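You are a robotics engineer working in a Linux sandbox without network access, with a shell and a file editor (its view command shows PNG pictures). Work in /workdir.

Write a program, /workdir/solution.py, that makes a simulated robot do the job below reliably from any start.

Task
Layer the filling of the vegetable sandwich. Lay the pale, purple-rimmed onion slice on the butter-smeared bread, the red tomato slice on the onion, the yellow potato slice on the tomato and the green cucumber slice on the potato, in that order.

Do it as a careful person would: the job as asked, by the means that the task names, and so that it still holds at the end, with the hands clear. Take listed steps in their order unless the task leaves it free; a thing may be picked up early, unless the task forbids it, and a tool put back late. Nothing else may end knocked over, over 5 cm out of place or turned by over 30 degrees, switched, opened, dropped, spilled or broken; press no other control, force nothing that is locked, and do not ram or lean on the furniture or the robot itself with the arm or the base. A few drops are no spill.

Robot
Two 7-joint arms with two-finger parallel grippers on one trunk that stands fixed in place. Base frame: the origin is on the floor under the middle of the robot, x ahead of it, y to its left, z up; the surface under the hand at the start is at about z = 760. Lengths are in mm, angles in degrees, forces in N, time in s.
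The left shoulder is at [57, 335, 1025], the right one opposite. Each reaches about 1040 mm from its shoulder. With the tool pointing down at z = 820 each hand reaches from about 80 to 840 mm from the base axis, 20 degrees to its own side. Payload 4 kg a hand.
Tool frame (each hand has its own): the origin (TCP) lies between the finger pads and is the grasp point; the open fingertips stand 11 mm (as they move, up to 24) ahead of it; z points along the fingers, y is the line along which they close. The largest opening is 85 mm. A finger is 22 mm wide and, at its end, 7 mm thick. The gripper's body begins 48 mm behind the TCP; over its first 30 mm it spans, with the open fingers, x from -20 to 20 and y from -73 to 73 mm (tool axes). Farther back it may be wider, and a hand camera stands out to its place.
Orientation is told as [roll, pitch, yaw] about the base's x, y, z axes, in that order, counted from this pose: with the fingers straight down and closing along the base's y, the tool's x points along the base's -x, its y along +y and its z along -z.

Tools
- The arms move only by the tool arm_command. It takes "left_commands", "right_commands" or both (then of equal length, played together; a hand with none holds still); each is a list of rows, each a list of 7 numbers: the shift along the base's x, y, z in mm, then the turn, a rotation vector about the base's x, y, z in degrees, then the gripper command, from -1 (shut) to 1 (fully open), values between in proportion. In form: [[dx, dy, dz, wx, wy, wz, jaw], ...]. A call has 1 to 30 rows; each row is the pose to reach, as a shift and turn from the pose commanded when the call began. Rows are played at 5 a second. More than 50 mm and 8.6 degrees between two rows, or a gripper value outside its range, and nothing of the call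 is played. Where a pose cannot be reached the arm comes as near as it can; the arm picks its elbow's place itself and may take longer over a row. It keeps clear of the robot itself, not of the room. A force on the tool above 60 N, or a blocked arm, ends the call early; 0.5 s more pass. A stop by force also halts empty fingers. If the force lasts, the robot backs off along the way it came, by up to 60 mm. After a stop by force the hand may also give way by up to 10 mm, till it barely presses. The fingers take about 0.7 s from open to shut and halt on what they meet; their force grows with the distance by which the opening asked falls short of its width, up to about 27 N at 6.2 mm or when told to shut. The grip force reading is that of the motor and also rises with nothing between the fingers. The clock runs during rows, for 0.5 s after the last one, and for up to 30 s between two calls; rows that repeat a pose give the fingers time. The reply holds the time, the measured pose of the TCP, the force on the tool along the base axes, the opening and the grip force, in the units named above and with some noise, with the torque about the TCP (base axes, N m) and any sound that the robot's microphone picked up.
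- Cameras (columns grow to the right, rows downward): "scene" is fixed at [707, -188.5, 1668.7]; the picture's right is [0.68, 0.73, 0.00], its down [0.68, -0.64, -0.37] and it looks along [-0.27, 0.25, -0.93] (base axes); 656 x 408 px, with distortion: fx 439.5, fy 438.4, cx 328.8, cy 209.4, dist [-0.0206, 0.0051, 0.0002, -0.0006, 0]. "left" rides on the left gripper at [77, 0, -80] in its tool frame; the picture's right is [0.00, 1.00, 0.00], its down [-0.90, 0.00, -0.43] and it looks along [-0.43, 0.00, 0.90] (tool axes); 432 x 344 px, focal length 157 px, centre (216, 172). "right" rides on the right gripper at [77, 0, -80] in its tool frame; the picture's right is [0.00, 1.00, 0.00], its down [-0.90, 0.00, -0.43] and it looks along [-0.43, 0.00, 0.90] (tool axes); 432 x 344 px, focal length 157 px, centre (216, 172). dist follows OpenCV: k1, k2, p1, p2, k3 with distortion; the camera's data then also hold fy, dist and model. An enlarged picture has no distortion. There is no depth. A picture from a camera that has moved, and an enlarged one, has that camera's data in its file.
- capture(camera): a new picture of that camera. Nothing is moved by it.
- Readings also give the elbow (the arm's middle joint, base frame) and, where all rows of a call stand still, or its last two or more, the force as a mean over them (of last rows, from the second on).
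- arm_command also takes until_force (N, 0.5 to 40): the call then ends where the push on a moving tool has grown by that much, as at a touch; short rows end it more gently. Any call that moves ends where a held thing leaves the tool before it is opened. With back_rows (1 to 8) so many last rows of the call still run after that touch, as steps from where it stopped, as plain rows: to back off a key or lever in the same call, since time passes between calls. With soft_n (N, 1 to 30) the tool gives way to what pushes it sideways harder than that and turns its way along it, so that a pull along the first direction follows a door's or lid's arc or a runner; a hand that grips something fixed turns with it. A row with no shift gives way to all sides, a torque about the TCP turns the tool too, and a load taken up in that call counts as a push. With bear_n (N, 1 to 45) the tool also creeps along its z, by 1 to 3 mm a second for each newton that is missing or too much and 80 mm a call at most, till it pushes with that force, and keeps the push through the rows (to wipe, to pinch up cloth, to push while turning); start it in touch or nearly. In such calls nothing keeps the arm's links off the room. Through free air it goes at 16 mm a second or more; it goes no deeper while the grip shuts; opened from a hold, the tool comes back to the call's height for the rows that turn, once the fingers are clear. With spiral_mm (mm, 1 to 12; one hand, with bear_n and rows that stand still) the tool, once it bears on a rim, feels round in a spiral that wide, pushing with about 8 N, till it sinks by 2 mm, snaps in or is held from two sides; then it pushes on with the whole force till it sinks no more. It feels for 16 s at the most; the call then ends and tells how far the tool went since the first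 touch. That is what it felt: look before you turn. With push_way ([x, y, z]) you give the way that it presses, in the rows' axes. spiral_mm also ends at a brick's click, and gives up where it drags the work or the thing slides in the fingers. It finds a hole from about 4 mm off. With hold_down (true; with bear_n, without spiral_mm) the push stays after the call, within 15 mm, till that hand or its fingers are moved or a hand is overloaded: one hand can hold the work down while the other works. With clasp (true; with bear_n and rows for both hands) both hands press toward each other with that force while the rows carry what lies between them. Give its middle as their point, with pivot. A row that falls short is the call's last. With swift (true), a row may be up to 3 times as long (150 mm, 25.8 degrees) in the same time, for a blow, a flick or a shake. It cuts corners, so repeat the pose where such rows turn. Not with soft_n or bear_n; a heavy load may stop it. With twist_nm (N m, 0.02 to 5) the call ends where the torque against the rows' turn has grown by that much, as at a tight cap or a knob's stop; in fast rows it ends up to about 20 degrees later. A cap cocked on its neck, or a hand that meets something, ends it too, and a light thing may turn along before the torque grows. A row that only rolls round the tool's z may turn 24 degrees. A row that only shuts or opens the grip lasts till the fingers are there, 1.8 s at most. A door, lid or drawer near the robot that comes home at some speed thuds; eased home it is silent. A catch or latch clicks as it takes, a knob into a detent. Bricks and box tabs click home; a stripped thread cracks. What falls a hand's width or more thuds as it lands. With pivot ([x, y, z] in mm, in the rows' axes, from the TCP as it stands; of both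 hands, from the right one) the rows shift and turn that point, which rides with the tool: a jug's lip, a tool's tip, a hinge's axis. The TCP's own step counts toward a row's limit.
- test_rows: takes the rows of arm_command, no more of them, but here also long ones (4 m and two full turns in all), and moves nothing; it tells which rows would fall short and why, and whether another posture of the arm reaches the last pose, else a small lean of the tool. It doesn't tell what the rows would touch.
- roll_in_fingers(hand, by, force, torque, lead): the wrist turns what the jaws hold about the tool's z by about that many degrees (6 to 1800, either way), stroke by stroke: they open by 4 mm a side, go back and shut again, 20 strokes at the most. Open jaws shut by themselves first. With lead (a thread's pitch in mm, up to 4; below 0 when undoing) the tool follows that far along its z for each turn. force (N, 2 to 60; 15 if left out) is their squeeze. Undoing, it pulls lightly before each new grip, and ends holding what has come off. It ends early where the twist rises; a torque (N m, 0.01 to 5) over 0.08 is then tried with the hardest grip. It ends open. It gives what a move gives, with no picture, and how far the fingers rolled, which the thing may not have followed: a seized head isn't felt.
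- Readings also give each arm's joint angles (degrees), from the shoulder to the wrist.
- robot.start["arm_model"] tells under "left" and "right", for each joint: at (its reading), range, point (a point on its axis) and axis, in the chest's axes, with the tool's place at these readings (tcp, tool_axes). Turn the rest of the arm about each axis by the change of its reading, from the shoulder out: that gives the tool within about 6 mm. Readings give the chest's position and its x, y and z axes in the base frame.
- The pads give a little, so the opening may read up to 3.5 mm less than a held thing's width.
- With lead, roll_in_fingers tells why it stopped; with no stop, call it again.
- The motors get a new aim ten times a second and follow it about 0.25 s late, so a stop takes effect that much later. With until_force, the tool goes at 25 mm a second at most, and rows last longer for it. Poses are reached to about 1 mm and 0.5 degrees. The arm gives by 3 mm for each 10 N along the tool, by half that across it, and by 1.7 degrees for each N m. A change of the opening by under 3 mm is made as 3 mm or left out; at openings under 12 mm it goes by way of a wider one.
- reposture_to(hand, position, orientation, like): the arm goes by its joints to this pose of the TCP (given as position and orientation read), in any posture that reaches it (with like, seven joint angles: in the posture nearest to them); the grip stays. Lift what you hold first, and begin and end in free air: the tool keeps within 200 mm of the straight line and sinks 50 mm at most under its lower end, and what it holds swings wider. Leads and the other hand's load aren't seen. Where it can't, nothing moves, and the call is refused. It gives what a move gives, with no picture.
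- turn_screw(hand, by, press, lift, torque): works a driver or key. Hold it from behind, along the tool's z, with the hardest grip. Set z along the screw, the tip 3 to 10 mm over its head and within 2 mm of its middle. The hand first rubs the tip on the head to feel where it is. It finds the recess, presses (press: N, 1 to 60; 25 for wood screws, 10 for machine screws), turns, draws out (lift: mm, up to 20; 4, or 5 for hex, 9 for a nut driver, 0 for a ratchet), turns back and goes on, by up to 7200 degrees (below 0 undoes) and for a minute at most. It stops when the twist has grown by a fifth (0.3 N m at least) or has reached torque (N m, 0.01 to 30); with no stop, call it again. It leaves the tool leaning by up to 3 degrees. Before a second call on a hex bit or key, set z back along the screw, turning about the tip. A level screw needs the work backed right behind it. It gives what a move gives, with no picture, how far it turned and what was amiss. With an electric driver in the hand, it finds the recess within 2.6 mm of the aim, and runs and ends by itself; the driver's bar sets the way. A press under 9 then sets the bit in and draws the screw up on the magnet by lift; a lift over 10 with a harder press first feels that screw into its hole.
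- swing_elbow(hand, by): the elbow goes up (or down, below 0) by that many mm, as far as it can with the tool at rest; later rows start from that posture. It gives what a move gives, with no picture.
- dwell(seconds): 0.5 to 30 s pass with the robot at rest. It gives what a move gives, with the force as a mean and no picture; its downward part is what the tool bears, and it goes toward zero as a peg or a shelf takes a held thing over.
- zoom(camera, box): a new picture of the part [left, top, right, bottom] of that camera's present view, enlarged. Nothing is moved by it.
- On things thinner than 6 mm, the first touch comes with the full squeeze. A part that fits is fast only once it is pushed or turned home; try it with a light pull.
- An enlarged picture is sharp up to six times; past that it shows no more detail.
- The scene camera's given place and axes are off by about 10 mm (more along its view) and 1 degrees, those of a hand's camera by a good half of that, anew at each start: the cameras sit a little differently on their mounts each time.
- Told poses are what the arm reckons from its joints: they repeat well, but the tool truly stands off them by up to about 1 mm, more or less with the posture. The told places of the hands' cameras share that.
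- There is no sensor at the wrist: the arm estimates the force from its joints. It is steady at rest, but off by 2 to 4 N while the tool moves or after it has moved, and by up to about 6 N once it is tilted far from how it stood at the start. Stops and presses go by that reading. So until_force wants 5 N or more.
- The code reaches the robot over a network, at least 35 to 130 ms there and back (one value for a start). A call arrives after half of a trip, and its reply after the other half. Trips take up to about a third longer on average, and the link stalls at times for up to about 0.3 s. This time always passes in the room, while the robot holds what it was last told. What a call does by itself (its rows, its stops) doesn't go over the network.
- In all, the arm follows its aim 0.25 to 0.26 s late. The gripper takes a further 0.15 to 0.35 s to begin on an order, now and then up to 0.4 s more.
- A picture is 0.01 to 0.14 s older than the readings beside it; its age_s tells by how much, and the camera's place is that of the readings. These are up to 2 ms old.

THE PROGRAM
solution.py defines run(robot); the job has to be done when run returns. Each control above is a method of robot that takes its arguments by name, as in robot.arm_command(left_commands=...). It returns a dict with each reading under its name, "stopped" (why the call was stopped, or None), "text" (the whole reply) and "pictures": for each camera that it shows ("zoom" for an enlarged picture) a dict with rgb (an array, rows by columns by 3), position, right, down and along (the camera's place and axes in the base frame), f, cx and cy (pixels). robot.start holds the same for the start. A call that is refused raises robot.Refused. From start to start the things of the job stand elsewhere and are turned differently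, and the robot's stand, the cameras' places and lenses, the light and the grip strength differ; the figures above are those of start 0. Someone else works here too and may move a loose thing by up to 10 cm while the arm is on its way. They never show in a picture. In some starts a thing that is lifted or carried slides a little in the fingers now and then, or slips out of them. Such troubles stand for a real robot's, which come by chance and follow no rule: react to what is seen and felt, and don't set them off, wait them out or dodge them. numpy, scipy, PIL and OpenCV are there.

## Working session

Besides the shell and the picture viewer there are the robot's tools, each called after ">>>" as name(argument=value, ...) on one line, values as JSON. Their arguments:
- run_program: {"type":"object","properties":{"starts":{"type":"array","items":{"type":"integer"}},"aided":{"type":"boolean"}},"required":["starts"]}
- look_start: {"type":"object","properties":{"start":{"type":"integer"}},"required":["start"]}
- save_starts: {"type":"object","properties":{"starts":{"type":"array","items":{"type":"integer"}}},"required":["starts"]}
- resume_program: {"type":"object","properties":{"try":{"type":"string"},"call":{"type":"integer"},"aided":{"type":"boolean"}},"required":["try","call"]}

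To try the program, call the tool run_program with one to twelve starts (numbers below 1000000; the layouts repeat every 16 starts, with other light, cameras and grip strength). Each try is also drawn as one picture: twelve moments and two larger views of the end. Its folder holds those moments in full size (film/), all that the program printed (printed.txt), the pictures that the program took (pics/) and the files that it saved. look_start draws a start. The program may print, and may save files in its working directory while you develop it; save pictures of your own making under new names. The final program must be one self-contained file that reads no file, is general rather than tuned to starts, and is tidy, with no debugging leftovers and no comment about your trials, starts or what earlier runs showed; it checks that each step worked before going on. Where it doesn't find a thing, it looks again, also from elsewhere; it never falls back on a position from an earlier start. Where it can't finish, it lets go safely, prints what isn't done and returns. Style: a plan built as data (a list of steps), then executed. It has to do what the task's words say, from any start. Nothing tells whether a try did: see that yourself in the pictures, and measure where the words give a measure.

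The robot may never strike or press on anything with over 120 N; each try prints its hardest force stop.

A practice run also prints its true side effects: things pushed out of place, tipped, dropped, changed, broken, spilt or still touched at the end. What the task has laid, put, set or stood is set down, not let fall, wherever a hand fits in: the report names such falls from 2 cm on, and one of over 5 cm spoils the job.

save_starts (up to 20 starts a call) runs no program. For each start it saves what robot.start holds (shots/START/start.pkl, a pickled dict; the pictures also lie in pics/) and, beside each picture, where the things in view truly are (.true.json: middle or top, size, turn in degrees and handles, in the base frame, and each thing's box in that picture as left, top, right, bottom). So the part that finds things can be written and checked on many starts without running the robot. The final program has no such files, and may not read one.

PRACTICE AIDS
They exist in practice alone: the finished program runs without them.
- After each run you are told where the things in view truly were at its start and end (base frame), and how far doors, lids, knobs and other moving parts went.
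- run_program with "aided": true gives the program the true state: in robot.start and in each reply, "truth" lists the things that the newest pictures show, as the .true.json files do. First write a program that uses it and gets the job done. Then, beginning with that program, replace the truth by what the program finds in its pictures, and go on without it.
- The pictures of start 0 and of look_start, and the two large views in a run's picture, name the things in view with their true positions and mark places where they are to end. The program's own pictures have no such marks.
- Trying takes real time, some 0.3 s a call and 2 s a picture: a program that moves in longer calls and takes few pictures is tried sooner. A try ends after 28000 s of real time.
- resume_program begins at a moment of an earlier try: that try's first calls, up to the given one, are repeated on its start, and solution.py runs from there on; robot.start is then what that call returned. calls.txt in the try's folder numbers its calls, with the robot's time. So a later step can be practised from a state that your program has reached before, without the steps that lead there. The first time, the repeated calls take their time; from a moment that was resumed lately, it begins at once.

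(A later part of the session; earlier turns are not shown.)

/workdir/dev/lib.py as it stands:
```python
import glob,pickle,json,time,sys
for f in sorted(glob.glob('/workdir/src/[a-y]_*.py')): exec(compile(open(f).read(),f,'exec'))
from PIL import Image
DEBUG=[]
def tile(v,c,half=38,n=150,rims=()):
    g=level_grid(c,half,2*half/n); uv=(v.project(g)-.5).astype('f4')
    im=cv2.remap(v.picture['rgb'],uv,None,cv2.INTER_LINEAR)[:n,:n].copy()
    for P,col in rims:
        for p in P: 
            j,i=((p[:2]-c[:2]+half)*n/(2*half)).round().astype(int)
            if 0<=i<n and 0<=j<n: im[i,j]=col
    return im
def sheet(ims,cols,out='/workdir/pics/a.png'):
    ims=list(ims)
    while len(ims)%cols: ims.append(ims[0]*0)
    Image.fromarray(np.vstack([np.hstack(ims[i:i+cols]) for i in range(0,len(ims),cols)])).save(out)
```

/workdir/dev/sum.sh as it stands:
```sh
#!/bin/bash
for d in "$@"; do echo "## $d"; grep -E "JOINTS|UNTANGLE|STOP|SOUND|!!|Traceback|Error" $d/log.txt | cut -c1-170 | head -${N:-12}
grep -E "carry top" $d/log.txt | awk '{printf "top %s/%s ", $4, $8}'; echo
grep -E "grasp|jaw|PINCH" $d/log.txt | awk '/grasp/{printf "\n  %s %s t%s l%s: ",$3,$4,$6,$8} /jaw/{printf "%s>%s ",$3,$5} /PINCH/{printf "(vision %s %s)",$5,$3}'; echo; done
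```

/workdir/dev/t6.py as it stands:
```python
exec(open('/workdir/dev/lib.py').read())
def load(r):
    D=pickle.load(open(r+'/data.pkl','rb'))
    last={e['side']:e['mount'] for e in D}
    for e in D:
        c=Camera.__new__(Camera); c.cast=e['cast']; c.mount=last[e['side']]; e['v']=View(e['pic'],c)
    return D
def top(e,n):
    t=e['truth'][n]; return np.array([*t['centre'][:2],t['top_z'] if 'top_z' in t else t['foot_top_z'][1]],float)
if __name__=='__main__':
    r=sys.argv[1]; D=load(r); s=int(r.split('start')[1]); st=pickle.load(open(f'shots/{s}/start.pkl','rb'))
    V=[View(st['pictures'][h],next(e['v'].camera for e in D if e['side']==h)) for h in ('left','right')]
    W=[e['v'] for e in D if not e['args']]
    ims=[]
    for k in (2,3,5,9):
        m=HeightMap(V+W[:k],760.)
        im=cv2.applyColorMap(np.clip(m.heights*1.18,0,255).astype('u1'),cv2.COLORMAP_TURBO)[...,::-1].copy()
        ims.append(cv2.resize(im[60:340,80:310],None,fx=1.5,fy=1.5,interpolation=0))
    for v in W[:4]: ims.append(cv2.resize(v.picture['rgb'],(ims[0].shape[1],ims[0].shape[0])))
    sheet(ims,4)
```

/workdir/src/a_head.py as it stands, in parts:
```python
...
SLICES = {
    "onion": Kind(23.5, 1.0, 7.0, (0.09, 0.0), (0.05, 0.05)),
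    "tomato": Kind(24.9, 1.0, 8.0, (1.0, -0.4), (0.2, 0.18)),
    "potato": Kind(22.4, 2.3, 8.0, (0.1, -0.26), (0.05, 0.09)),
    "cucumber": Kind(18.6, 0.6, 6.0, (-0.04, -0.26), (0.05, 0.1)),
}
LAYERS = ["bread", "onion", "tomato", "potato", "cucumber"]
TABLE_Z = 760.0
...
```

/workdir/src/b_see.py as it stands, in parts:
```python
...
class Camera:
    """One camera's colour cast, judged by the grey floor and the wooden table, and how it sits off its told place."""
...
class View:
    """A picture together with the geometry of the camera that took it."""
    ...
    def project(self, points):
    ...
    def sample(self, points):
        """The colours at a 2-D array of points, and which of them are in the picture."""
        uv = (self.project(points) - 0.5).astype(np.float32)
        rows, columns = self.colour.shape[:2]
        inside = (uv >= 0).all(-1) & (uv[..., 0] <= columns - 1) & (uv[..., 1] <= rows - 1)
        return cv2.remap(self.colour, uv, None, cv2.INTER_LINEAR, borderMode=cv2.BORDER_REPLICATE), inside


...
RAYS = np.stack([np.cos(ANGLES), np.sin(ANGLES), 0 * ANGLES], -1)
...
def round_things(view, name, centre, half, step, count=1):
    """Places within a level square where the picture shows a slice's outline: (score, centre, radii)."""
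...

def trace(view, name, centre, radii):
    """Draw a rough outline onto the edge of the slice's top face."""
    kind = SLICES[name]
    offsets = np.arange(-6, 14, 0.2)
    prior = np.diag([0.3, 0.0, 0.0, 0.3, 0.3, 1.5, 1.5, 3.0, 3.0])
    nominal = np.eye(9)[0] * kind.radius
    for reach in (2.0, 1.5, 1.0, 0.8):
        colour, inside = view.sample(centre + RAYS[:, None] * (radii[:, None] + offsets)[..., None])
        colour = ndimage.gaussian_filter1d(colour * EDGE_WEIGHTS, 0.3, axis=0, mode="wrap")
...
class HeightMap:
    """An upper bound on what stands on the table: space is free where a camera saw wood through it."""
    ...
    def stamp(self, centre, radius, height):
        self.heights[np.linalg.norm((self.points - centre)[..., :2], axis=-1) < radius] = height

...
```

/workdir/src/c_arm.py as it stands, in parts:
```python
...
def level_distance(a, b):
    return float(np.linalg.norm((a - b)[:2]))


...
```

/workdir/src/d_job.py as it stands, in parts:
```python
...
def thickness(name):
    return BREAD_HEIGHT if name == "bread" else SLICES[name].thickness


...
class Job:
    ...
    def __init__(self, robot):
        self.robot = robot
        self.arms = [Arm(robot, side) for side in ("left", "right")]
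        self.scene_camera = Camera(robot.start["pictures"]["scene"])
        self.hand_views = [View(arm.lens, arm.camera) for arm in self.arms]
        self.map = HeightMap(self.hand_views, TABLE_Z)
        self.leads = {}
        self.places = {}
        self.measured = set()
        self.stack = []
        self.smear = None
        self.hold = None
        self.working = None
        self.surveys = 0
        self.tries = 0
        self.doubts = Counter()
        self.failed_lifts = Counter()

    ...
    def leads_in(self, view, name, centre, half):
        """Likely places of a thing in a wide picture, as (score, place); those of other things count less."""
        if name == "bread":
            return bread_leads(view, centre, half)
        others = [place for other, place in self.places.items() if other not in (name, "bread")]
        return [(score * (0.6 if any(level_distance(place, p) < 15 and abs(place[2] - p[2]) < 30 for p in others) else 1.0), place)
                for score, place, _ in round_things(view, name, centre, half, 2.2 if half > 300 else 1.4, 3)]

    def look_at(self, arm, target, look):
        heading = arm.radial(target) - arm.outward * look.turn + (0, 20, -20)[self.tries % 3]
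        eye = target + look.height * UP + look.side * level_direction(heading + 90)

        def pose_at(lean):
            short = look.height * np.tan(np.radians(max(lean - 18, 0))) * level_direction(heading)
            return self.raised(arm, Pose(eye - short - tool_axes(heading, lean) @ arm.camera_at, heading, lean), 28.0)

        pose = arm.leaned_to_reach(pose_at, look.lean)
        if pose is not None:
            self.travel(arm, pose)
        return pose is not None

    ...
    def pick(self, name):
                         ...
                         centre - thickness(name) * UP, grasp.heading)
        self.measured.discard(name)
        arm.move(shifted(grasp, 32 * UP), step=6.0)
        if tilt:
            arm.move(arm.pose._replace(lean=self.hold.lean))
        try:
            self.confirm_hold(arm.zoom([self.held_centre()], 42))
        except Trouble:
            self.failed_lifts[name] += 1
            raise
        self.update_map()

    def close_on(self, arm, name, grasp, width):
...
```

>>> run_program(starts=[116,125,112,126,113,114,115,127], aided=true)

```text
start 116: the program ran to its end; ended at 463 s after 312 calls; force stops 0; side effects: none; picture: runs/016_start116/film.png
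truly, at the start (base frame, mm): onion slice middle [688.0, -210.0, 764.0], turned -137.0 degrees; butter-smeared bread slice middle [462.0, -33.0, 786.0]; tomato slice middle [692.0, 32.0, 764.0], turned -23.0 degrees; boiled potato slice middle [454.0, 85.0, 764.0], turned -177.0 degrees; cucumber slice middle [529.0, 152.0, 763.0], turned 153.0 degrees; steel plate of salad slices middle [490.0, 405.0, 769.0], turned -90.0 degrees; steel butter spoon middle [453.0, -231.0, 766.0], turned 77.0 degrees; block of soft butter middle [785.0, 261.0, 777.0]; bread slice middle [448.0, -38.0, 773.0]; speckled side plate middle [446.0, -41.0, 769.0], turned -90.0 degrees; steel butter dish middle [785.0, 260.0, 767.0], turned -90.0 degrees; tomato ketchup bottle flip lid middle [825.0, -350.0, 960.0], turned to -0.0 degrees (shut 0.0, open 150.0); bread slice middle [762.0, 468.0, 786.0]; bread slice middle [759.0, 470.0, 773.0]; plate of spare bread middle [760.0, 470.0, 769.0], turned -50.0 degrees; lunch box lid middle [680.0, -523.0, 827.0], turned to -0.0 degrees (shut 0.0, open 105.0)
truly, at the end (base frame, mm): onion slice middle [460.0, -31.0, 795.0], turned 168.0 degrees; butter-smeared bread slice middle [462.0, -33.0, 785.0]; tomato slice middle [461.0, -32.0, 803.0], turned -26.0 degrees; boiled potato slice middle [459.0, -33.0, 811.0], turned 142.0 degrees; cucumber slice middle [461.0, -34.0, 819.0], turned 161.0 degrees; lunch box lid middle [680.0, -523.0, 827.0], turned to -0.0 degrees (shut 0.0, open 105.0); steel plate of salad slices middle [490.0, 405.0, 769.0], turned -90.0 degrees; lunch box middle [680.0, -520.0, 782.0], turned -2.0 degrees; steel plate of onion and potato middle [490.0, 660.0, 769.0], turned -90.0 degrees; tomato ketchup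 bottle flip lid middle [825.0, -350.0, 960.0], turned to -0.0 degrees (shut 0.0, open 150.0); bread slice middle [762.0, 468.0, 786.0]; bread slice middle [759.0, 470.0, 773.0]; plate of spare bread middle [760.0, 470.0, 769.0], turned -50.0 degrees; sandwich press lid middle [557.0, -795.0, 853.0], turned to -0.0 degrees (shut 0.0, open 100.0); tomato ketchup bottle middle [825.0, -350.0, 858.0], turned -98.0 degrees; steel butter spoon middle [453.0, -231.0, 766.0], turned 77.0 degrees
truly, parts that move: tomato ketchup bottle flip lid turns from 0 (shut) to 150 (open) degrees: -0 at the start, -0 to -0 on the way, -0 at the end; lunch box lid turns from 0 (shut) to 105 (open) degrees: -0 at the start, -0 to -0 on the way, -0 at the end; sandwich press lid turns from 0 (shut) to 100 (open) degrees: -0 at the start, -0 to -0 on the way, -0 at the end; dial turns from 0 (shut) to 355 (open) degrees: 0 at the start, 0 to 0 on the way, 0 at the end
Done: onion, tomato, potato and cucumber lie on the buttered bread in that order.

start 125: the program ran to its end; ended at 468 s after 329 calls; force stops 0; side effects: none; picture: runs/016_start125/film.png
truly, at the start (base frame, mm): onion slice middle [742.0, -416.0, 764.0], turned -125.0 degrees; butter-smeared bread slice middle [512.0, -83.0, 786.0]; tomato slice middle [801.0, -55.0, 764.0], turned 154.0 degrees; boiled potato slice middle [705.0, 167.0, 764.0], turned -124.0 degrees; cucumber slice middle [656.0, 6.0, 763.0], turned -93.0 degrees; steel butter spoon middle [503.0, -281.0, 766.0], turned 77.0 degrees; steel plate of salad slices middle [540.0, 355.0, 769.0], turned -90.0 degrees; tomato ketchup bottle flip lid middle [875.0, -400.0, 960.0], turned to -0.0 degrees (shut 0.0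, open 150.0); lunch box lid middle [730.0, -573.0, 827.0], turned to -0.0 degrees (shut 0.0, open 105.0); tomato ketchup bottle middle [875.0, -400.0, 858.0], turned -98.0 degrees; lunch box middle [730.0, -570.0, 782.0], turned -2.0 degrees; bread slice middle [498.0, -88.0, 773.0]; tiny steel salt bowl middle [852.0, -305.0, 774.0], turned -90.0 degrees; speckled side plate middle [496.0, -91.0, 769.0], turned -90.0 degrees; block of soft butter middle [835.0, 211.0, 777.0]; steel butter dish middle [835.0, 210.0, 767.0], turned -90.0 degrees
truly, at the end (base frame, mm): onion slice middle [511.0, -81.0, 795.0], turned 162.0 degrees; butter-smeared bread slice middle [512.0, -83.0, 786.0]; tomato slice middle [510.0, -82.0, 803.0], turned -172.0 degrees; boiled potato slice middle [512.0, -83.0, 811.0], turned -101.0 degrees; cucumber slice middle [512.0, -81.0, 819.0], turned -66.0 degrees; steel plate of salad slices middle [540.0, 355.0, 769.0], turned -90.0 degrees; steel plate of onion and potato middle [540.0, 610.0, 769.0], turned -90.0 degrees; lunch box lid middle [730.0, -573.0, 827.0], turned to -0.0 degrees (shut 0.0, open 105.0); steel butter spoon middle [503.0, -281.0, 766.0], turned 77.0 degrees; lunch box middle [730.0, -570.0, 782.0], turned -2.0 degrees; tomato ketchup bottle flip lid middle [875.0, -400.0, 960.0], turned to -0.0 degrees (shut 0.0, open 150.0); bread slice middle [812.0, 418.0, 786.0]; bread slice middle [809.0, 420.0, 773.0]; plate of spare bread middle [810.0, 420.0, 769.0], turned -50.0 degrees; tomato ketchup bottle middle [875.0, -400.0, 858.0], turned -98.0 degrees; sandwich press lid middle [607.0, -845.0, 853.0], turned to -0.0 degrees (shut 0.0, open 100.0)
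truly, parts that move: tomato ketchup bottle flip lid turns from 0 (shut) to 150 (open) degrees: -0 at the start, -0 to -0 on the way, -0 at the end; lunch box lid turns from 0 (shut) to 105 (open) degrees: -0 at the start, -0 to -0 on the way, -0 at the end; dial turns from 0 (shut) to 355 (open) degrees: 0 at the start, 0 to 0 on the way, 0 at the end; sandwich press lid turns from 0 (shut) to 100 (open) degrees: -0 at the start, -0 to -0 on the way, -0 at the end; sandwich press switch turns from -7 (shut) to 7 (open) degrees: -7 at the start, -7 to -7 on the way, -7 at the end
Done: onion, tomato, potato and cucumber lie on the buttered bread in that order.

start 112: the program ran to its end; ended at 448 s after 310 calls; force stops 0; side effects: none; picture: runs/016_start112/film.png
truly, at the start (base frame, mm): onion slice middle [714.0, 34.0, 764.0], turned -94.0 degrees; butter-smeared bread slice middle [462.0, -33.0, 786.0]; tomato slice middle [595.0, 128.0, 764.0], turned -18.0 degrees; boiled potato slice middle [424.0, 117.0, 764.0], turned -96.0 degrees; cucumber slice middle [796.0, -19.0, 763.0], turned 112.0 degrees; steel butter spoon middle [453.0, -231.0, 766.0], turned 77.0 degrees; bread slice middle [448.0, -38.0, 773.0]; speckled side plate middle [446.0, -41.0, 769.0], turned -90.0 degrees; steel plate of salad slices middle [490.0, 405.0, 769.0], turned -90.0 degrees; tomato ketchup bottle flip lid middle [825.0, -350.0, 960.0], turned to -0.0 degrees (shut 0.0, open 150.0); block of soft butter middle [785.0, 261.0, 777.0]; steel butter dish middle [785.0, 260.0, 767.0], turned -90.0 degrees; tiny steel salt bowl middle [802.0, -255.0, 774.0], turned -90.0 degrees; small steel dip bowl middle [838.0, -150.0, 778.0], turned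 -90.0 degrees; tomato ketchup bottle middle [825.0, -350.0, 858.0], turned -98.0 degrees; steel bowl of green chutney middle [828.0, 100.0, 782.0], turned -90.0 degrees
truly, at the end (base frame, mm): onion slice middle [461.0, -32.0, 795.0], turned -104.0 degrees; butter-smeared bread slice middle [462.0, -33.0, 785.0]; tomato slice middle [463.0, -36.0, 803.0], turned -99.0 degrees; boiled potato slice middle [463.0, -36.0, 812.0], turned -98.0 degrees; cucumber slice middle [462.0, -37.0, 819.0], turned 47.0 degrees; lunch box lid middle [680.0, -523.0, 827.0], turned to -0.0 degrees (shut 0.0, open 105.0); steel plate of salad slices middle [490.0, 405.0, 769.0], turned -90.0 degrees; lunch box middle [680.0, -520.0, 782.0], turned -2.0 degrees; steel plate of onion and potato middle [490.0, 660.0, 769.0], turned -90.0 degrees; bread slice middle [762.0, 468.0, 786.0]; bread slice middle [759.0, 470.0, 773.0]; plate of spare bread middle [760.0, 470.0, 769.0], turned -50.0 degrees; sandwich press lid middle [557.0, -795.0, 853.0], turned to -0.0 degrees (shut 0.0, open 100.0); tomato ketchup bottle middle [825.0, -350.0, 858.0], turned -98.0 degrees; steel butter spoon middle [453.0, -231.0, 766.0], turned 77.0 degrees; dial middle [840.0, -480.0, 808.0], turned to 0.0 degrees (shut 0.0, open 355.0)
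truly, parts that move: tomato ketchup bottle flip lid turns from 0 (shut) to 150 (open) degrees: -0 at the start, -0 to -0 on the way, -0 at the end; lunch box lid turns from 0 (shut) to 105 (open) degrees: -0 at the start, -0 to -0 on the way, -0 at the end; sandwich press lid turns from 0 (shut) to 100 (open) degrees: -0 at the start, -0 to -0 on the way, -0 at the end; dial turns from 0 (shut) to 355 (open) degrees: 0 at the start, 0 to 0 on the way, 0 at the end; sandwich press switch turns from -7 (shut) to 7 (open) degrees: -7 at the start, -7 to -7 on the way, -7 at the end
Done: onion, tomato, potato and cucumber lie on the buttered bread in that order.

start 126: the program ran to its end; ended at 457 s after 311 calls; force stops 0; side effects: none; picture: runs/016_start126/film.png
truly, at the start (base frame, mm): onion slice middle [695.0, -332.0, 764.0], turned 149.0 degrees; butter-smeared bread slice middle [462.0, -33.0, 786.0]; tomato slice middle [591.0, 215.0, 764.0], turned 55.0 degrees; boiled potato slice middle [686.0, 92.0, 764.0], turned -69.0 degrees; cucumber slice middle [626.0, -86.0, 763.0], turned 119.0 degrees; steel butter spoon middle [453.0, -231.0, 766.0], turned 77.0 degrees; bread slice middle [448.0, -38.0, 773.0]; speckled side plate middle [446.0, -41.0, 769.0], turned -90.0 degrees; steel plate of salad slices middle [490.0, 405.0, 769.0], turned -90.0 degrees; tomato ketchup bottle flip lid middle [825.0, -350.0, 960.0], turned to -0.0 degrees (shut 0.0, open 150.0); block of soft butter middle [785.0, 261.0, 777.0]; steel butter dish middle [785.0, 260.0, 767.0], turned -90.0 degrees; tiny steel salt bowl middle [802.0, -255.0, 774.0], turned -90.0 degrees; tomato ketchup bottle middle [825.0, -350.0, 858.0], turned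 -98.0 degrees; steel bowl of green chutney middle [828.0, 100.0, 782.0], turned -90.0 degrees; lunch box lid middle [680.0, -523.0, 827.0], turned to -0.0 degrees (shut 0.0, open 105.0)
truly, at the end (base frame, mm): onion slice middle [461.0, -32.0, 795.0], turned 137.0 degrees; butter-smeared bread slice middle [462.0, -33.0, 785.0]; tomato slice middle [461.0, -31.0, 803.0], turned 86.0 degrees; boiled potato slice middle [462.0, -33.0, 812.0], turned -81.0 degrees; cucumber slice middle [462.0, -33.0, 819.0], turned -178.0 degrees; lunch box lid middle [680.0, -523.0, 827.0], turned to -0.0 degrees (shut 0.0, open 105.0); steel plate of salad slices middle [490.0, 405.0, 769.0], turned -90.0 degrees; lunch box middle [680.0, -520.0, 782.0], turned -2.0 degrees; steel plate of onion and potato middle [490.0, 660.0, 769.0], turned -90.0 degrees; tomato ketchup bottle flip lid middle [825.0, -350.0, 960.0], turned to -0.0 degrees (shut 0.0, open 150.0); bread slice middle [762.0, 468.0, 786.0]; bread slice middle [759.0, 470.0, 773.0]; plate of spare bread middle [760.0, 470.0, 769.0], turned -50.0 degrees; sandwich press lid middle [557.0, -795.0, 853.0], turned to -0.0 degrees (shut 0.0, open 100.0); tomato ketchup bottle middle [825.0, -350.0, 858.0], turned -98.0 degrees; steel butter spoon middle [453.0, -231.0, 766.0], turned 77.0 degrees
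truly, parts that move: tomato ketchup bottle flip lid turns from 0 (shut) to 150 (open) degrees: -0 at the start, -0 to -0 on the way, -0 at the end; lunch box lid turns from 0 (shut) to 105 (open) degrees: -0 at the start, -0 to -0 on the way, -0 at the end; dial turns from 0 (shut) to 355 (open) degrees: 0 at the start, 0 to 0 on the way, 0 at the end; sandwich press lid turns from 0 (shut) to 100 (open) degrees: -0 at the start, -0 to -0 on the way, -0 at the end; sandwich press switch turns from -7 (shut) to 7 (open) degrees: -7 at the start, -7 to -7 on the way, -7 at the end
pick tomato: the tomato does not show from enough sides
pick tomato: the tomato is not where it was expected
Done: onion, tomato, potato and cucumber lie on the buttered bread in that order.

start 113: the program ran to its end; ended at 487 s after 330 calls; force stops 0; side effects: none; picture: runs/016_start113/film.png
truly, at the start (base frame, mm): onion slice middle [733.0, -97.0, 764.0], turned -50.0 degrees; butter-smeared bread slice middle [462.0, -83.0, 786.0]; tomato slice middle [671.0, 103.0, 764.0], turned 160.0 degrees; boiled potato slice middle [384.0, 130.0, 764.0], turned 73.0 degrees; cucumber slice middle [473.0, 46.0, 763.0], turned 155.0 degrees; steel butter spoon middle [453.0, -281.0, 766.0], turned 77.0 degrees; bread slice middle [448.0, -88.0, 773.0]; speckled side plate middle [446.0, -91.0, 769.0], turned -90.0 degrees; steel plate of salad slices middle [490.0, 355.0, 769.0], turned -90.0 degrees; tomato ketchup bottle flip lid middle [825.0, -400.0, 960.0], turned to -0.0 degrees (shut 0.0, open 150.0); block of soft butter middle [785.0, 211.0, 777.0]; tiny steel salt bowl middle [802.0, -305.0, 774.0], turned -90.0 degrees; steel butter dish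 middle [785.0, 210.0, 767.0], turned -90.0 degrees; tomato ketchup bottle middle [825.0, -400.0, 858.0], turned -98.0 degrees; bread slice middle [762.0, 418.0, 786.0]; small steel dip bowl middle [838.0, -200.0, 778.0], turned -90.0 degrees
truly, at the end (base frame, mm): onion slice middle [460.0, -83.0, 795.0], turned -25.0 degrees; butter-smeared bread slice middle [462.0, -83.0, 785.0]; tomato slice middle [459.0, -82.0, 803.0], turned 135.0 degrees; boiled potato slice middle [461.0, -83.0, 812.0], turned 79.0 degrees; cucumber slice middle [462.0, -83.0, 819.0], turned -125.0 degrees; lunch box lid middle [680.0, -573.0, 827.0], turned to -0.0 degrees (shut 0.0, open 105.0); steel plate of salad slices middle [490.0, 355.0, 769.0], turned -90.0 degrees; steel plate of onion and potato middle [490.0, 610.0, 769.0], turned -90.0 degrees; lunch box middle [680.0, -570.0, 782.0], turned -2.0 degrees; steel butter spoon middle [453.0, -281.0, 766.0], turned 77.0 degrees; bread slice middle [762.0, 418.0, 786.0]; bread slice middle [759.0, 420.0, 773.0]; tomato ketchup bottle middle [825.0, -400.0, 858.0], turned -98.0 degrees; plate of spare bread middle [760.0, 420.0, 769.0], turned -50.0 degrees; sandwich press switch middle [671.0, -735.0, 788.0], turned to -7.0 degrees (shut -7.0, open 7.0); steel chutney spoon middle [762.0, 571.0, 766.0], turned -6.0 degrees
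truly, parts that move: tomato ketchup bottle flip lid turns from 0 (shut) to 150 (open) degrees: -0 at the start, -0 to -0 on the way, -0 at the end; lunch box lid turns from 0 (shut) to 105 (open) degrees: -0 at the start, -0 to -0 on the way, -0 at the end; sandwich press switch turns from -7 (shut) to 7 (open) degrees: -7 at the start, -7 to -7 on the way, -7 at the end; sandwich press lid turns from 0 (shut) to 100 (open) degrees: -0 at the start, -0 to -0 on the way, -0 at the end
Done: onion, tomato, potato and cucumber lie on the buttered bread in that order.

start 114: the program ran to its end; ended at 445 s after 308 calls; force stops 0; side effects: none; picture: runs/016_start114/film.png
truly, at the start (base frame, mm): onion slice middle [665.0, -105.0, 764.0], turned -64.0 degrees; butter-smeared bread slice middle [462.0, -33.0, 786.0]; tomato slice middle [403.0, 172.0, 764.0], turned -12.0 degrees; boiled potato slice middle [538.0, 187.0, 764.0], turned -71.0 degrees; cucumber slice middle [683.0, -9.0, 763.0], turned -66.0 degrees; steel butter spoon middle [453.0, -231.0, 766.0], turned 77.0 degrees; steel plate of salad slices middle [490.0, 405.0, 769.0], turned -90.0 degrees; bread slice middle [448.0, -38.0, 773.0]; speckled side plate middle [446.0, -40.0, 769.0], turned -90.0 degrees; tomato ketchup bottle flip lid middle [825.0, -350.0, 960.0], turned to -0.0 degrees (shut 0.0, open 150.0); tomato ketchup bottle middle [825.0, -350.0, 858.0], turned -98.0 degrees; tiny steel salt bowl middle [802.0, -255.0, 774.0], turned -90.0 degrees; block of soft butter middle [785.0, 261.0, 777.0]; steel butter dish middle [785.0, 260.0, 767.0], turned -90.0 degrees; small steel dip bowl middle [838.0, -150.0, 778.0], turned -90.0 degrees; lunch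 box lid middle [680.0, -523.0, 827.0], turned to -0.0 degrees (shut 0.0, open 105.0)
truly, at the end (base frame, mm): onion slice middle [460.0, -31.0, 795.0], turned -18.0 degrees; butter-smeared bread slice middle [462.0, -33.0, 786.0]; tomato slice middle [462.0, -30.0, 803.0], turned -10.0 degrees; boiled potato slice middle [461.0, -31.0, 811.0], turned -96.0 degrees; cucumber slice middle [461.0, -30.0, 819.0], turned -69.0 degrees; lunch box lid middle [680.0, -523.0, 827.0], turned to -0.0 degrees (shut 0.0, open 105.0); steel plate of salad slices middle [490.0, 405.0, 769.0], turned -90.0 degrees; lunch box middle [680.0, -520.0, 782.0], turned -2.0 degrees; steel plate of onion and potato middle [490.0, 660.0, 769.0], turned -90.0 degrees; tomato ketchup bottle flip lid middle [825.0, -350.0, 960.0], turned to -0.0 degrees (shut 0.0, open 150.0); bread slice middle [762.0, 468.0, 786.0]; bread slice middle [759.0, 470.0, 773.0]; plate of spare bread middle [760.0, 470.0, 769.0], turned -50.0 degrees; sandwich press lid middle [557.0, -795.0, 853.0], turned to -0.0 degrees (shut 0.0, open 100.0); tomato ketchup bottle middle [825.0, -350.0, 858.0], turned -98.0 degrees; steel butter spoon middle [453.0, -231.0, 766.0], turned 77.0 degrees
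truly, parts that move: tomato ketchup bottle flip lid turns from 0 (shut) to 150 (open) degrees: -0 at the start, -0 to -0 on the way, -0 at the end; lunch box lid turns from 0 (shut) to 105 (open) degrees: -0 at the start, -0 to -0 on the way, -0 at the end; sandwich press lid turns from 0 (shut) to 100 (open) degrees: -0 at the start, -0 to -0 on the way, -0 at the end; dial turns from 0 (shut) to 355 (open) degrees: 0 at the start, 0 to 0 on the way, 0 at the end
Done: onion, tomato, potato and cucumber lie on the buttered bread in that order.

start 115: the program ran to its end; ended at 445 s after 303 calls; force stops 0; side effects: none; picture: runs/016_start115/film.png
truly, at the start (base frame, mm): onion slice middle [608.0, -349.0, 764.0], turned -57.0 degrees; butter-smeared bread slice middle [512.0, -33.0, 786.0]; tomato slice middle [722.0, 277.0, 764.0], turned 95.0 degrees; boiled potato slice middle [459.0, 101.0, 764.0], turned -31.0 degrees; cucumber slice middle [817.0, -3.0, 763.0], turned 96.0 degrees; steel butter spoon middle [503.0, -231.0, 766.0], turned 77.0 degrees; bread slice middle [498.0, -38.0, 773.0]; speckled side plate middle [496.0, -41.0, 769.0], turned -90.0 degrees; steel plate of salad slices middle [540.0, 405.0, 769.0], turned -90.0 degrees; tomato ketchup bottle flip lid middle [875.0, -350.0, 960.0], turned to -0.0 degrees (shut 0.0, open 150.0); lunch box lid middle [730.0, -523.0, 827.0], turned to -0.0 degrees (shut 0.0, open 105.0); tiny steel salt bowl middle [852.0, -255.0, 774.0], turned -90.0 degrees; tomato ketchup bottle middle [875.0, -350.0, 858.0], turned -98.0 degrees; block of soft butter middle [835.0, 261.0, 777.0]; steel butter dish middle [835.0, 260.0, 767.0], turned -90.0 degrees
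truly, at the end (base frame, mm): onion slice middle [510.0, -31.0, 795.0], turned -21.0 degrees; butter-smeared bread slice middle [512.0, -33.0, 785.0]; tomato slice middle [511.0, -31.0, 803.0], turned 82.0 degrees; boiled potato slice middle [513.0, -33.0, 812.0], turned -20.0 degrees; cucumber slice middle [512.0, -33.0, 819.0], turned 26.0 degrees; steel plate of salad slices middle [540.0, 405.0, 769.0], turned -90.0 degrees; lunch box lid middle [730.0, -523.0, 827.0], turned to -0.0 degrees (shut 0.0, open 105.0); steel plate of onion and potato middle [540.0, 660.0, 769.0], turned -90.0 degrees; lunch box middle [730.0, -520.0, 782.0], turned -2.0 degrees; sandwich press lid middle [607.0, -795.0, 853.0], turned to -0.0 degrees (shut 0.0, open 100.0); tomato ketchup bottle flip lid middle [875.0, -350.0, 960.0], turned to -0.0 degrees (shut 0.0, open 150.0); sandwich press switch middle [721.0, -685.0, 788.0], turned to -7.0 degrees (shut -7.0, open 7.0); steel butter spoon middle [503.0, -231.0, 766.0], turned 77.0 degrees; bread slice middle [812.0, 468.0, 786.0]; bread slice middle [809.0, 470.0, 773.0]; plate of spare bread middle [810.0, 470.0, 769.0], turned -50.0 degrees
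truly, parts that move: tomato ketchup bottle flip lid turns from 0 (shut) to 150 (open) degrees: -0 at the start, -0 to -0 on the way, -0 at the end; lunch box lid turns from 0 (shut) to 105 (open) degrees: -0 at the start, -0 to -0 on the way, -0 at the end; sandwich press switch turns from -7 (shut) to 7 (open) degrees: -7 at the start, -7 to -7 on the way, -7 at the end; sandwich press lid turns from 0 (shut) to 100 (open) degrees: -0 at the start, -0 to -0 on the way, -0 at the end; dial turns from 0 (shut) to 355 (open) degrees: 0 at the start, 0 to 0 on the way, 0 at the end
Done: onion, tomato, potato and cucumber lie on the buttered bread in that order.

start 127: the program ran to its end; ended at 486 s after 322 calls; force stops 0; side effects: none; picture: runs/016_start127/film.png
truly, at the start (base frame, mm): onion slice middle [709.0, -17.0, 764.0], turned -92.0 degrees; butter-smeared bread slice middle [412.0, 17.0, 786.0]; tomato slice middle [504.0, 283.0, 764.0], turned 113.0 degrees; boiled potato slice middle [535.0, 46.0, 764.0], turned 168.0 degrees; cucumber slice middle [681.0, -152.0, 763.0], turned -137.0 degrees; steel plate of salad slices middle [440.0, 455.0, 769.0], turned -90.0 degrees; steel butter spoon middle [403.0, -181.0, 766.0], turned 77.0 degrees; block of soft butter middle [735.0, 311.0, 777.0]; steel butter dish middle [735.0, 310.0, 767.0], turned -90.0 degrees; bread slice middle [398.0, 12.0, 773.0]; speckled side plate middle [396.0, 10.0, 769.0], turned -90.0 degrees; bread slice middle [712.0, 518.0, 786.0]; steel bowl of green chutney middle [778.0, 150.0, 782.0], turned -90.0 degrees; bread slice middle [709.0, 520.0, 773.0]; plate of spare bread middle [710.0, 520.0, 769.0], turned -50.0 degrees; tomato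 ketchup bottle flip lid middle [775.0, -300.0, 960.0], turned to -0.0 degrees (shut 0.0, open 150.0)
truly, at the end (base frame, mm): onion slice middle [410.0, 19.0, 795.0], turned -17.0 degrees; butter-smeared bread slice middle [412.0, 17.0, 785.0]; tomato slice middle [410.0, 20.0, 803.0], turned 138.0 degrees; boiled potato slice middle [410.0, 21.0, 812.0], turned 107.0 degrees; cucumber slice middle [412.0, 21.0, 819.0], turned 152.0 degrees; lunch box lid middle [630.0, -473.0, 827.0], turned to -0.0 degrees (shut 0.0, open 105.0); steel plate of salad slices middle [440.0, 455.0, 769.0], turned -90.0 degrees; lunch box middle [630.0, -470.0, 782.0], turned -2.0 degrees; tomato ketchup bottle flip lid middle [775.0, -300.0, 960.0], turned to -0.0 degrees (shut 0.0, open 150.0); bread slice middle [712.0, 518.0, 786.0]; sandwich press lid middle [507.0, -745.0, 853.0], turned to -0.0 degrees (shut 0.0, open 100.0); bread slice middle [709.0, 520.0, 773.0]; plate of spare bread middle [710.0, 520.0, 769.0], turned -50.0 degrees; dial middle [790.0, -430.0, 808.0], turned to 0.0 degrees (shut 0.0, open 355.0); sandwich press middle [484.0, -745.0, 794.0], turned 90.0 degrees; tomato ketchup bottle middle [775.0, -300.0, 858.0], turned -98.0 degrees
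truly, parts that move: tomato ketchup bottle flip lid turns from 0 (shut) to 150 (open) degrees: -0 at the start, -0 to -0 on the way, -0 at the end; lunch box lid turns from 0 (shut) to 105 (open) degrees: -0 at the start, -0 to -0 on the way, -0 at the end; sandwich press lid turns from 0 (shut) to 100 (open) degrees: -0 at the start, -0 to -0 on the way, -0 at the end; dial turns from 0 (shut) to 355 (open) degrees: 0 at the start, 0 to 0 on the way, 0 at the end; sandwich press switch turns from -7 (shut) to 7 (open) degrees: -7 at the start, -7 to -7 on the way, -7 at the end
Done: onion, tomato, potato and cucumber lie on the buttered bread in that order.
```

```bash
cd /workdir; dev/sum.sh runs/016_*
```

```text
## runs/016_start112
top 885.6/833.2] top 841.9/841.9] top 848.8/848.8] top 881.1/858.3] 

  left onion t-10 l1: 45.3>0.89 (vision 46.3 True)
  left tomato t60 l0: 47.8>0.27 46.8>0.80 (vision 46.8 True)
  left potato t-10 l0: 39.6>0.45 (vision 40.6 True)
  left cucumber t0 l19: 35.2>1.17 (vision 35.7 True)
## runs/016_start113
top 849.5/832.6] top 843.3/838.8] top 1007.2/848.4] top 855.5/855.5] 

  right onion t-10 l1: 45.6>0.99 (vision 46.1 True)
  left tomato t0 l0: 49.2>0.75 (vision 50.7 True)
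  left potato t-20 l0: 39.7>0.49 (vision 40.7 True)
  left cucumber t-90 l0: 36.8>0.66 (vision 37.8 True)
## runs/016_start114
top 840.9/834.1] top 840.4/840.4] top 849.4/849.4] top 856.7/856.7] 

  right onion t-30 l0: 45.4>0.85 (vision 45.4 True)
  right tomato t-20 l0: 46.5>0.96 (vision 47.5 True)
  left potato t0 l0: 39.4>0.81 (vision 39.9 True)
  left cucumber t-10 l0: 35.9>0.58 (vision 35.4 True)
## runs/016_start115
top 855.9/832.6] top 839.9/839.9] top 855.5/847.8] top 875.3/859.1] 

  right onion t0 l0: 45.5>0.61 (vision 45.5 True)
  left tomato t-20 l0: 47.2>0.51 (vision 47.2 True)
  left potato t-20 l0: 47.8>0.46 (vision 48.3 True)
  left cucumber t0 l22: 36.2>0.98 (vision 36.2 True)
## runs/016_start116
top 844.0/832.6] top 840.6/840.6] top 848.1/848.1] top 854.6/854.6] 

  right onion t80 l0: 45.2>1.00 (vision 45.7 True)
  right tomato t20 l4: 47.7>0.49 (vision 47.7 True)
  right potato t30 l0: 40.6>0.63 (vision 41.6 True)
  left cucumber t-30 l0: 36.5>0.91 (vision 37.0 True)
## runs/016_start125
top 868.0/832.6] top 842.2/842.2] top 850.8/849.3] top 856.9/856.9] 

  right onion t110 l0: 45.1>0.83 (vision 45.6 True)
  right tomato t10 l14: 47.5>0.27 47.0>0.22 46.5>0.62 (vision 47.0 True)
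  left potato t-50 l0: 39.4>1.06 (vision 40.4 True)
  left cucumber t-40 l0: 35.5>0.40 (vision 35.5 True)
## runs/016_start126
 165.8 !! the tomato does not show from enough sides
 174.5 !! the tomato is not where it was expected
top 867.8/832.9] top 840.7/840.7] top 850.6/849.4] top 856.2/856.2] 

  right onion t50 l0: 46.3>0.90 (vision 46.3 True)
  left tomato t-60 l0: 47.1>0.30 (vision 46.6 True)
  left potato t-10 l0: 40.7>0.50 (vision 40.7 True)
  right cucumber t-50 l0: 35.5>0.57 (vision 35.5 True)
## runs/016_start127
top 861.8/833.5] top 839.4/839.4] top 848.5/848.5] top 856.3/856.3] 

  right onion t-50 l2: 45.2>1.04 (vision 46.2 True)
  left tomato t-60 l0: 49.5>0.52 (vision 49.5 True)
  left potato t50 l0: 41.7>0.56 (vision 42.2 True)
  right cucumber t100 l0: 36.5>1.06 (vision 37.5 True)
```

```bash
cd /workdir && cat > dev/t9.py <<'EOF'
__name__='x'; exec(open('/workdir/dev/t6.py').read())
ims=[]
for r in sys.argv[1:]:
    r,t=r.split(':'); D=load(r)
    W=[e['v'] for e in D if (not e['args'] or e['args']==('start',)) and e['t']<float(t)]
    m=HeightMap(W,760.)
    im=cv2.applyColorMap(np.clip(m.heights*1.18,0,255).astype('u1'),cv2.COLORMAP_TURBO)[...,::-1].copy()
    ims.append(cv2.resize(im[70:330,110:320],None,fx=1.6,fy=1.6,interpolation=0))
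    v=next(e['v'] for e in D if e['side']=='scene'); uv=(v.project(m.points)-.5).astype('f4')
    ims.append(cv2.resize(cv2.remap(v.picture['rgb'],uv,None,cv2.INTER_LINEAR)[70:330,110:320],None,fx=1.6,fy=1.6))
sheet(ims,4)
EOF
python3 dev/t9.py runs/016_start113:350 runs/016_start112:130 runs/016_start115:420 runs/016_start126:130; grep -E "leads|sight.*tomato" runs/016_start126/log.txt | cut -c1-330
```

```text
  29.8  leads {'bread': ([480.0, -24.0], [18.0, 9.0, 0.0], 2), 'onion': ([717.0, -326.0], [21.6, 6.4, 0.0], 2), 'tomato': ([796.0, -286.0], [204.8, -501.0, 0.0], 2), 'potato': ([677.0, 86.0], [-9.0, -6.2, 0.0], 2), 'cucumber': ([626.0, -95.0], [0.4, -8.6, 0.0], 2)}
 159.4  sight right tomato [788.7, -306.5, 780.0] err [197.7, -521.5, 12.0] cam z 1019.0 lean 0.0
 168.4  sight right tomato [788.2, -309.2, 768.0] err [197.2, -524.2, 0.0] cam z 1026.0 lean 0.0
 211.4  sight left tomato [590.5, 214.6, 768.0] err [-0.5, -0.4, 0.0] cam z 998.0 lean 0.0
 278.5  sight left tomato [460.3, -32.2, 808.1] err [-0.7, -1.2, 0.1] cam z 1027.0 lean 0.0
```

View /workdir/pics/a.png

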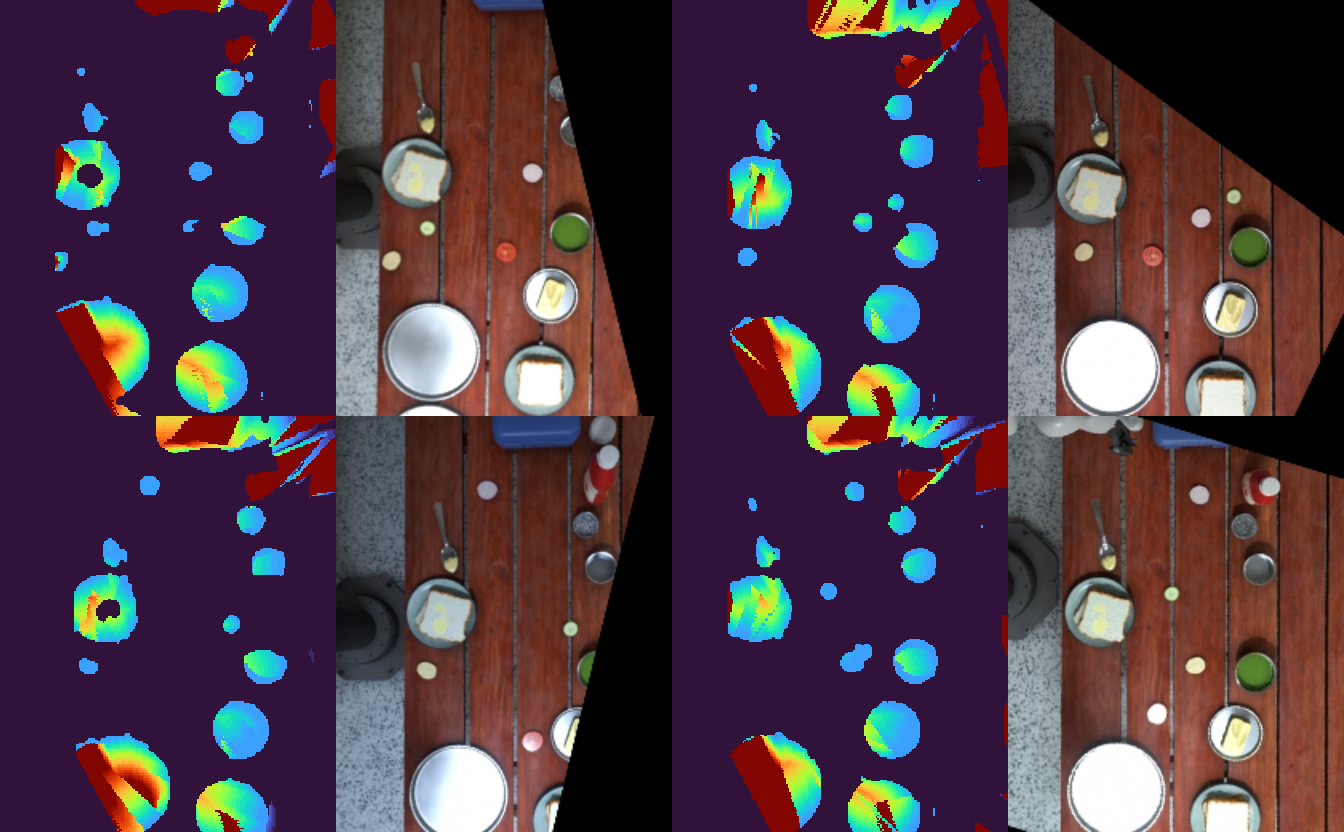

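```bash
cd /workdir && cat > dev/t13.py <<'EOF'
__name__='x'; exec(open('/workdir/dev/t6.py').read())
D=load('runs/016_start126')
ims=[cv2.resize(e['pic']['rgb'],(260,220)) for e in D if e['args'] and 155<e['t']<220 and e['args'][0] not in ('scene','start')]
sheet(ims[:10],5)
for r in sorted(glob.glob('runs/01[56]_*')):
    D=pickle.load(open(r+'/data.pkl','rb'))
    for n in LAYERS:
        P=[(e['t'],np.array(e['truth'][n]['centre'])) for e in D if e['truth'].get(n)]
        for (t0,a),(t1,b) in zip(P,P[1:]):
            if abs(a[2]-b[2])<3 and np.linalg.norm(a-b)>4 and (n=='bread' or a[2]<770): print(r,n,t0,t1,a,b)
EOF
python3 dev/t13.py; grep -h " hold " runs/016_*/log.txt | awk '{printf "%s%s%s | ", $3,$4,$5; if (NR%8==0) print ""}'
```

```text
[-0.3,1.2,15.7] | [-0.3,0.9,15.7] | [-2.8,0.3,15.3] | [-1.9,0.3,15.3] | [-1.7,1.1,15.9] | [-2.4,1.0,15.9] | [-6.6,0.8,20.2] | [-6.0,0.8,20.4] | 
[0.1,0.1,15.8] | [0.1,0.4,15.8] | [-1.1,-0.5,14.0] | [-0.5,-1.5,14.0] | [1.8,-2.1,15.8] | [0.9,-1.2,15.8] | [0.7,-0.6,18.1] | [0.5,-0.2,18.1] | 
[-0.1,0.2,16.6] | [0.5,0.5,16.6] | [-2.3,0.7,15.1] | [-1.7,-0.2,15.1] | [0.7,0.8,16.3] | [-1.1,0.3,16.3] | [-1.0,-0.1,18.7] | [-0.8,-0.7,18.7] | 
[1.5,0.1,15.5] | [1.4,0.8,15.5] | [0.1,-0.7,14.8] | [0.3,-1.0,14.8] | [-0.8,-0.4,14.6] | [-1.0,-0.2,14.6] | [-8.4,-0.7,19.3] | [-8.6,0.2,19.3] | 
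[-1.7,-0.4,16.0] | [-1.4,0.5,16.0] | [-0.1,-0.3,15.3] | [0.2,-0.1,15.3] | [-0.4,0.6,16.2] | [0.5,0.9,16.2] | [-0.7,1.6,18.0] | [-0.6,0.8,18.0] | 
[-1.0,-0.5,15.9] | [-1.6,-0.8,15.9] | [-3.4,-0.0,17.0] | [-3.8,-0.5,16.9] | [-2.5,-0.4,15.9] | [-2.4,0.2,15.9] | [-1.6,-1.8,18.5] | [-2.4,-0.1,18.5] | 
[1.1,-0.1,16.2] | [1.1,-0.2,16.2] | [0.6,-0.5,15.5] | [-0.2,-0.2,15.5] | [-0.2,0.4,15.9] | [-0.2,0.2,15.9] | [0.1,0.6,19.2] | [-0.7,0.9,19.2] | 
[-1.6,0.4,16.3] | [-1.8,0.8,16.2] | [-1.4,0.3,14.3] | [-0.3,-0.1,14.3] | [-0.6,-0.5,15.6] | [-1.3,-0.5,15.6] | [0.9,-0.8,18.4] | [0.5,0.0,18.4] | 
```

View /workdir/pics/a.png

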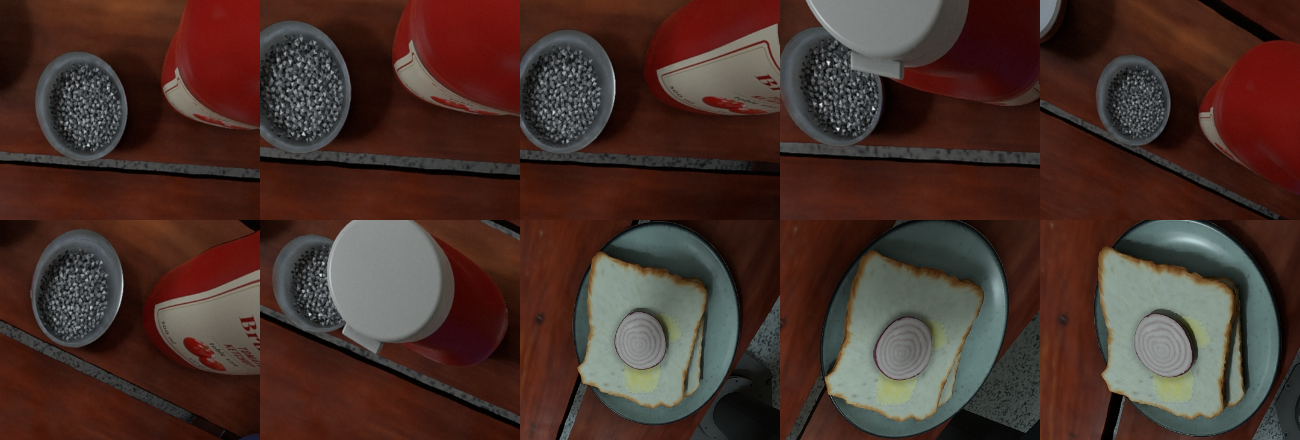

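```bash
cd /workdir && cat > dev/t14.py <<'EOF'
__name__='x'; exec(open('/workdir/dev/t6.py').read())
def con(v,c,r=24.9):
    f,i1=v.sample(c+RAYS[:,None]*(r*np.linspace(.2,.8,8))[None,:,None]); g,i2=v.sample(c+RAYS[:,None]*(r*np.linspace(1.35,1.7,4))[None,:,None])
    if not(i1.all() and i2.mean()>.7): return None
    g=g[i2]; w=g[:,1]>.4
    if w.mean()<.3: return None
    return np.mean(f[...,0])-np.median(g[w,0]),np.median(f[...,1]),f[...,0].std()
R={'zoom':[],'wide':[]}
for r in sorted(glob.glob('runs/01[056]_*')):
    D=load(r)
    for e in D:
        if not e['truth'].get('tomato') or e['side']=='scene': continue
        X=top(e,'tomato'); v=e['v']
        if v.project(X)[1]>v.picture['cy']+.15*v.picture['f'] and not e['args']: continue
        c=con(v,X)
        if c: R['zoom' if e['args'] else 'wide'].append(c)
for k,v in R.items(): print(k,len(v)); print(np.percentile(v,[0,2,10,50,90,100],axis=0).round(2).T)
D=load('runs/016_start126')
print([np.round(con(e['v'],np.array([788.5,-308,770])),2) for e in D if e['args'] and 155<e['t']<175 and con(e['v'],np.array([788.5,-308,770]))])
EOF
python3 dev/t14.py
```

```text
zoom 76
[[-0.23 -0.21  0.06  0.33  0.72  1.29]
 [ 0.1   0.26  0.55  1.06  1.1   1.13]
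 [ 0.09  0.2   0.21  0.26  0.39  0.57]]
wide 66
[[-0.4   0.15  0.24  0.34  0.57  1.  ]
 [ 0.2   0.41  0.62  0.96  1.01  1.05]
 [ 0.08  0.12  0.13  0.18  0.24  0.83]]
[array([-0.34,  0.87,  0.48], dtype=float32), array([-0.33,  0.88,  0.47], dtype=float32), array([-0.18,  0.87,  0.45], dtype=float32), array([-0.41,  0.91,  0.52], dtype=float32), array([-0.34,  0.9 ,  0.48], dtype=float32), array([-0.26,  0.88,  0.42], dtype=float32), array([0.93, 0.02, 0.48], dtype=float32)]
```

```bash
cd /workdir && python3 - <<'EOF'
p='src/b_see.py'; s=open(p).read()
s=s.replace('''def trace(view''','''def standing_out(view, centre, radius):
    """From 0.5 to 1: slices are brighter than the wood round them; shadows and knots are not."""
    colour, _ = view.sample(centre + RAYS[:, None] * radius * np.array([0.3, 0.5, 0.7, 1.4, 1.6])[:, None])
    wood = colour[:, 3:][colour[:, 3:, 1] > 0.4]
    if len(wood) < 0.6 * len(RAYS):
        return 1.0
    return float(np.clip(0.7 + 1.5 * (colour[:, :3, 0].mean() - np.median(wood[:, 0])), 0.5, 1.0))


def trace(view''',1)
open(p,'w').write(s)

p='src/d_job.py'; s=open(p).read()
a=s.index('        others = [place for other, place in self.places.items()'); b=s.index('    def look_at(self')
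s=s[:a]+'''        others = [place for other, place in self.places.items() if other not in (name, "bread")]
        leads = []
        for score, place, _ in round_things(view, name, centre, half, 2.2 if half > 300 else 1.4, 5):
            taken = any(level_distance(place, p) < 15 and abs(place[2] - p[2]) < 30 for p in others)
            leads.append((score * standing_out(view, place, SLICES[name].radius) * (0.6 if taken else 1.0), place))
        return sorted(leads, key=lambda lead: -lead[0])[:3]

'''+s[b:]
s=s.replace('''        self.map = HeightMap(self.hand_views, TABLE_Z)
        for name in sorted(''','''        self.map = HeightMap(self.hand_views, TABLE_Z)
        for foot, radius in self.vacated:
            self.map.stamp(foot, radius + 10, foot[2] - TABLE_Z)
        for name in sorted(''')
s=s.replace('        self.stack = []\n','        self.vacated = []\n        self.stack = []\n',1)
s=s.replace('''            self.failed_lifts[name] += 1
            raise
''','''            self.failed_lifts[name] += 1
            raise
        self.vacated.append((self.hold.origin, self.hold.radius))
''')
open(p,'w').write(s)
EOF
cat > dev/t15.py <<'EOF'
__name__='x'; exec(open('/workdir/dev/t6.py').read())
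class J(Job):
    def __init__(s): s.places={}
for r in sorted(glob.glob(sys.argv[1])):
    D=load(r); t=next(e['t'] for e in D if e['side']=='scene'); V=[]
    for e in D:
        if e['t']<=t and (not e['args'] or e['args'][0] in ('start','scene')):
            c=Camera.__new__(Camera); c.cast=e['cast']; c.mount=np.zeros(6); V.append(View(e['pic'],c))
    e=next(e for e in D if e['side']=='scene'); j=J(); out=[]
    for n in LAYERS:
        found=[l for v in V for l in j.leads_in(v,n,np.array([600.,0,760+thickness(n)]),750)]
        sc=sorted([(f[0]+sum(s for s,p in found if level_distance(p,f[1])<50),f[1]) for f in found],key=lambda f:-f[0]); X=top(e,n)
        j.places[n]=sc[0][1]
        out.append('%s %.1f/%.1f'%(n[:3],max([s for s,p in sc if level_distance(p,X)<45],default=0),max([s for s,p in sc if level_distance(p,X)>70],default=0)))
    print(r,*out)
EOF
python3 dev/t15.py 'runs/016_*'
```

```text
runs/016_start112 bre 6.5/2.7 oni 5.0/2.3 tom 4.7/1.7 pot 5.8/4.2 cuc 4.1/2.2
runs/016_start113 bre 6.7/2.8 oni 6.0/2.3 tom 4.1/1.5 pot 6.2/4.2 cuc 6.6/1.4
runs/016_start114 bre 7.1/2.8 oni 6.1/1.5 tom 4.4/1.9 pot 5.9/4.3 cuc 6.6/2.3
runs/016_start115 bre 7.2/2.6 oni 4.3/1.6 tom 3.9/2.0 pot 5.9/4.4 cuc 4.3/2.9
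runs/016_start116 bre 7.2/2.9 oni 5.1/1.4 tom 5.0/2.5 pot 6.3/3.8 cuc 5.9/1.9
runs/016_start125 bre 6.9/2.0 oni 4.3/1.6 tom 4.3/1.4 pot 4.7/3.8 cuc 6.5/2.4
runs/016_start126 bre 6.7/1.9 oni 6.0/2.1 tom 4.2/1.5 pot 5.9/4.3 cuc 5.8/2.4
runs/016_start127 bre 6.9/3.7 oni 6.4/1.5 tom 3.8/1.7 pot 6.5/3.7 cuc 5.9/1.9
```

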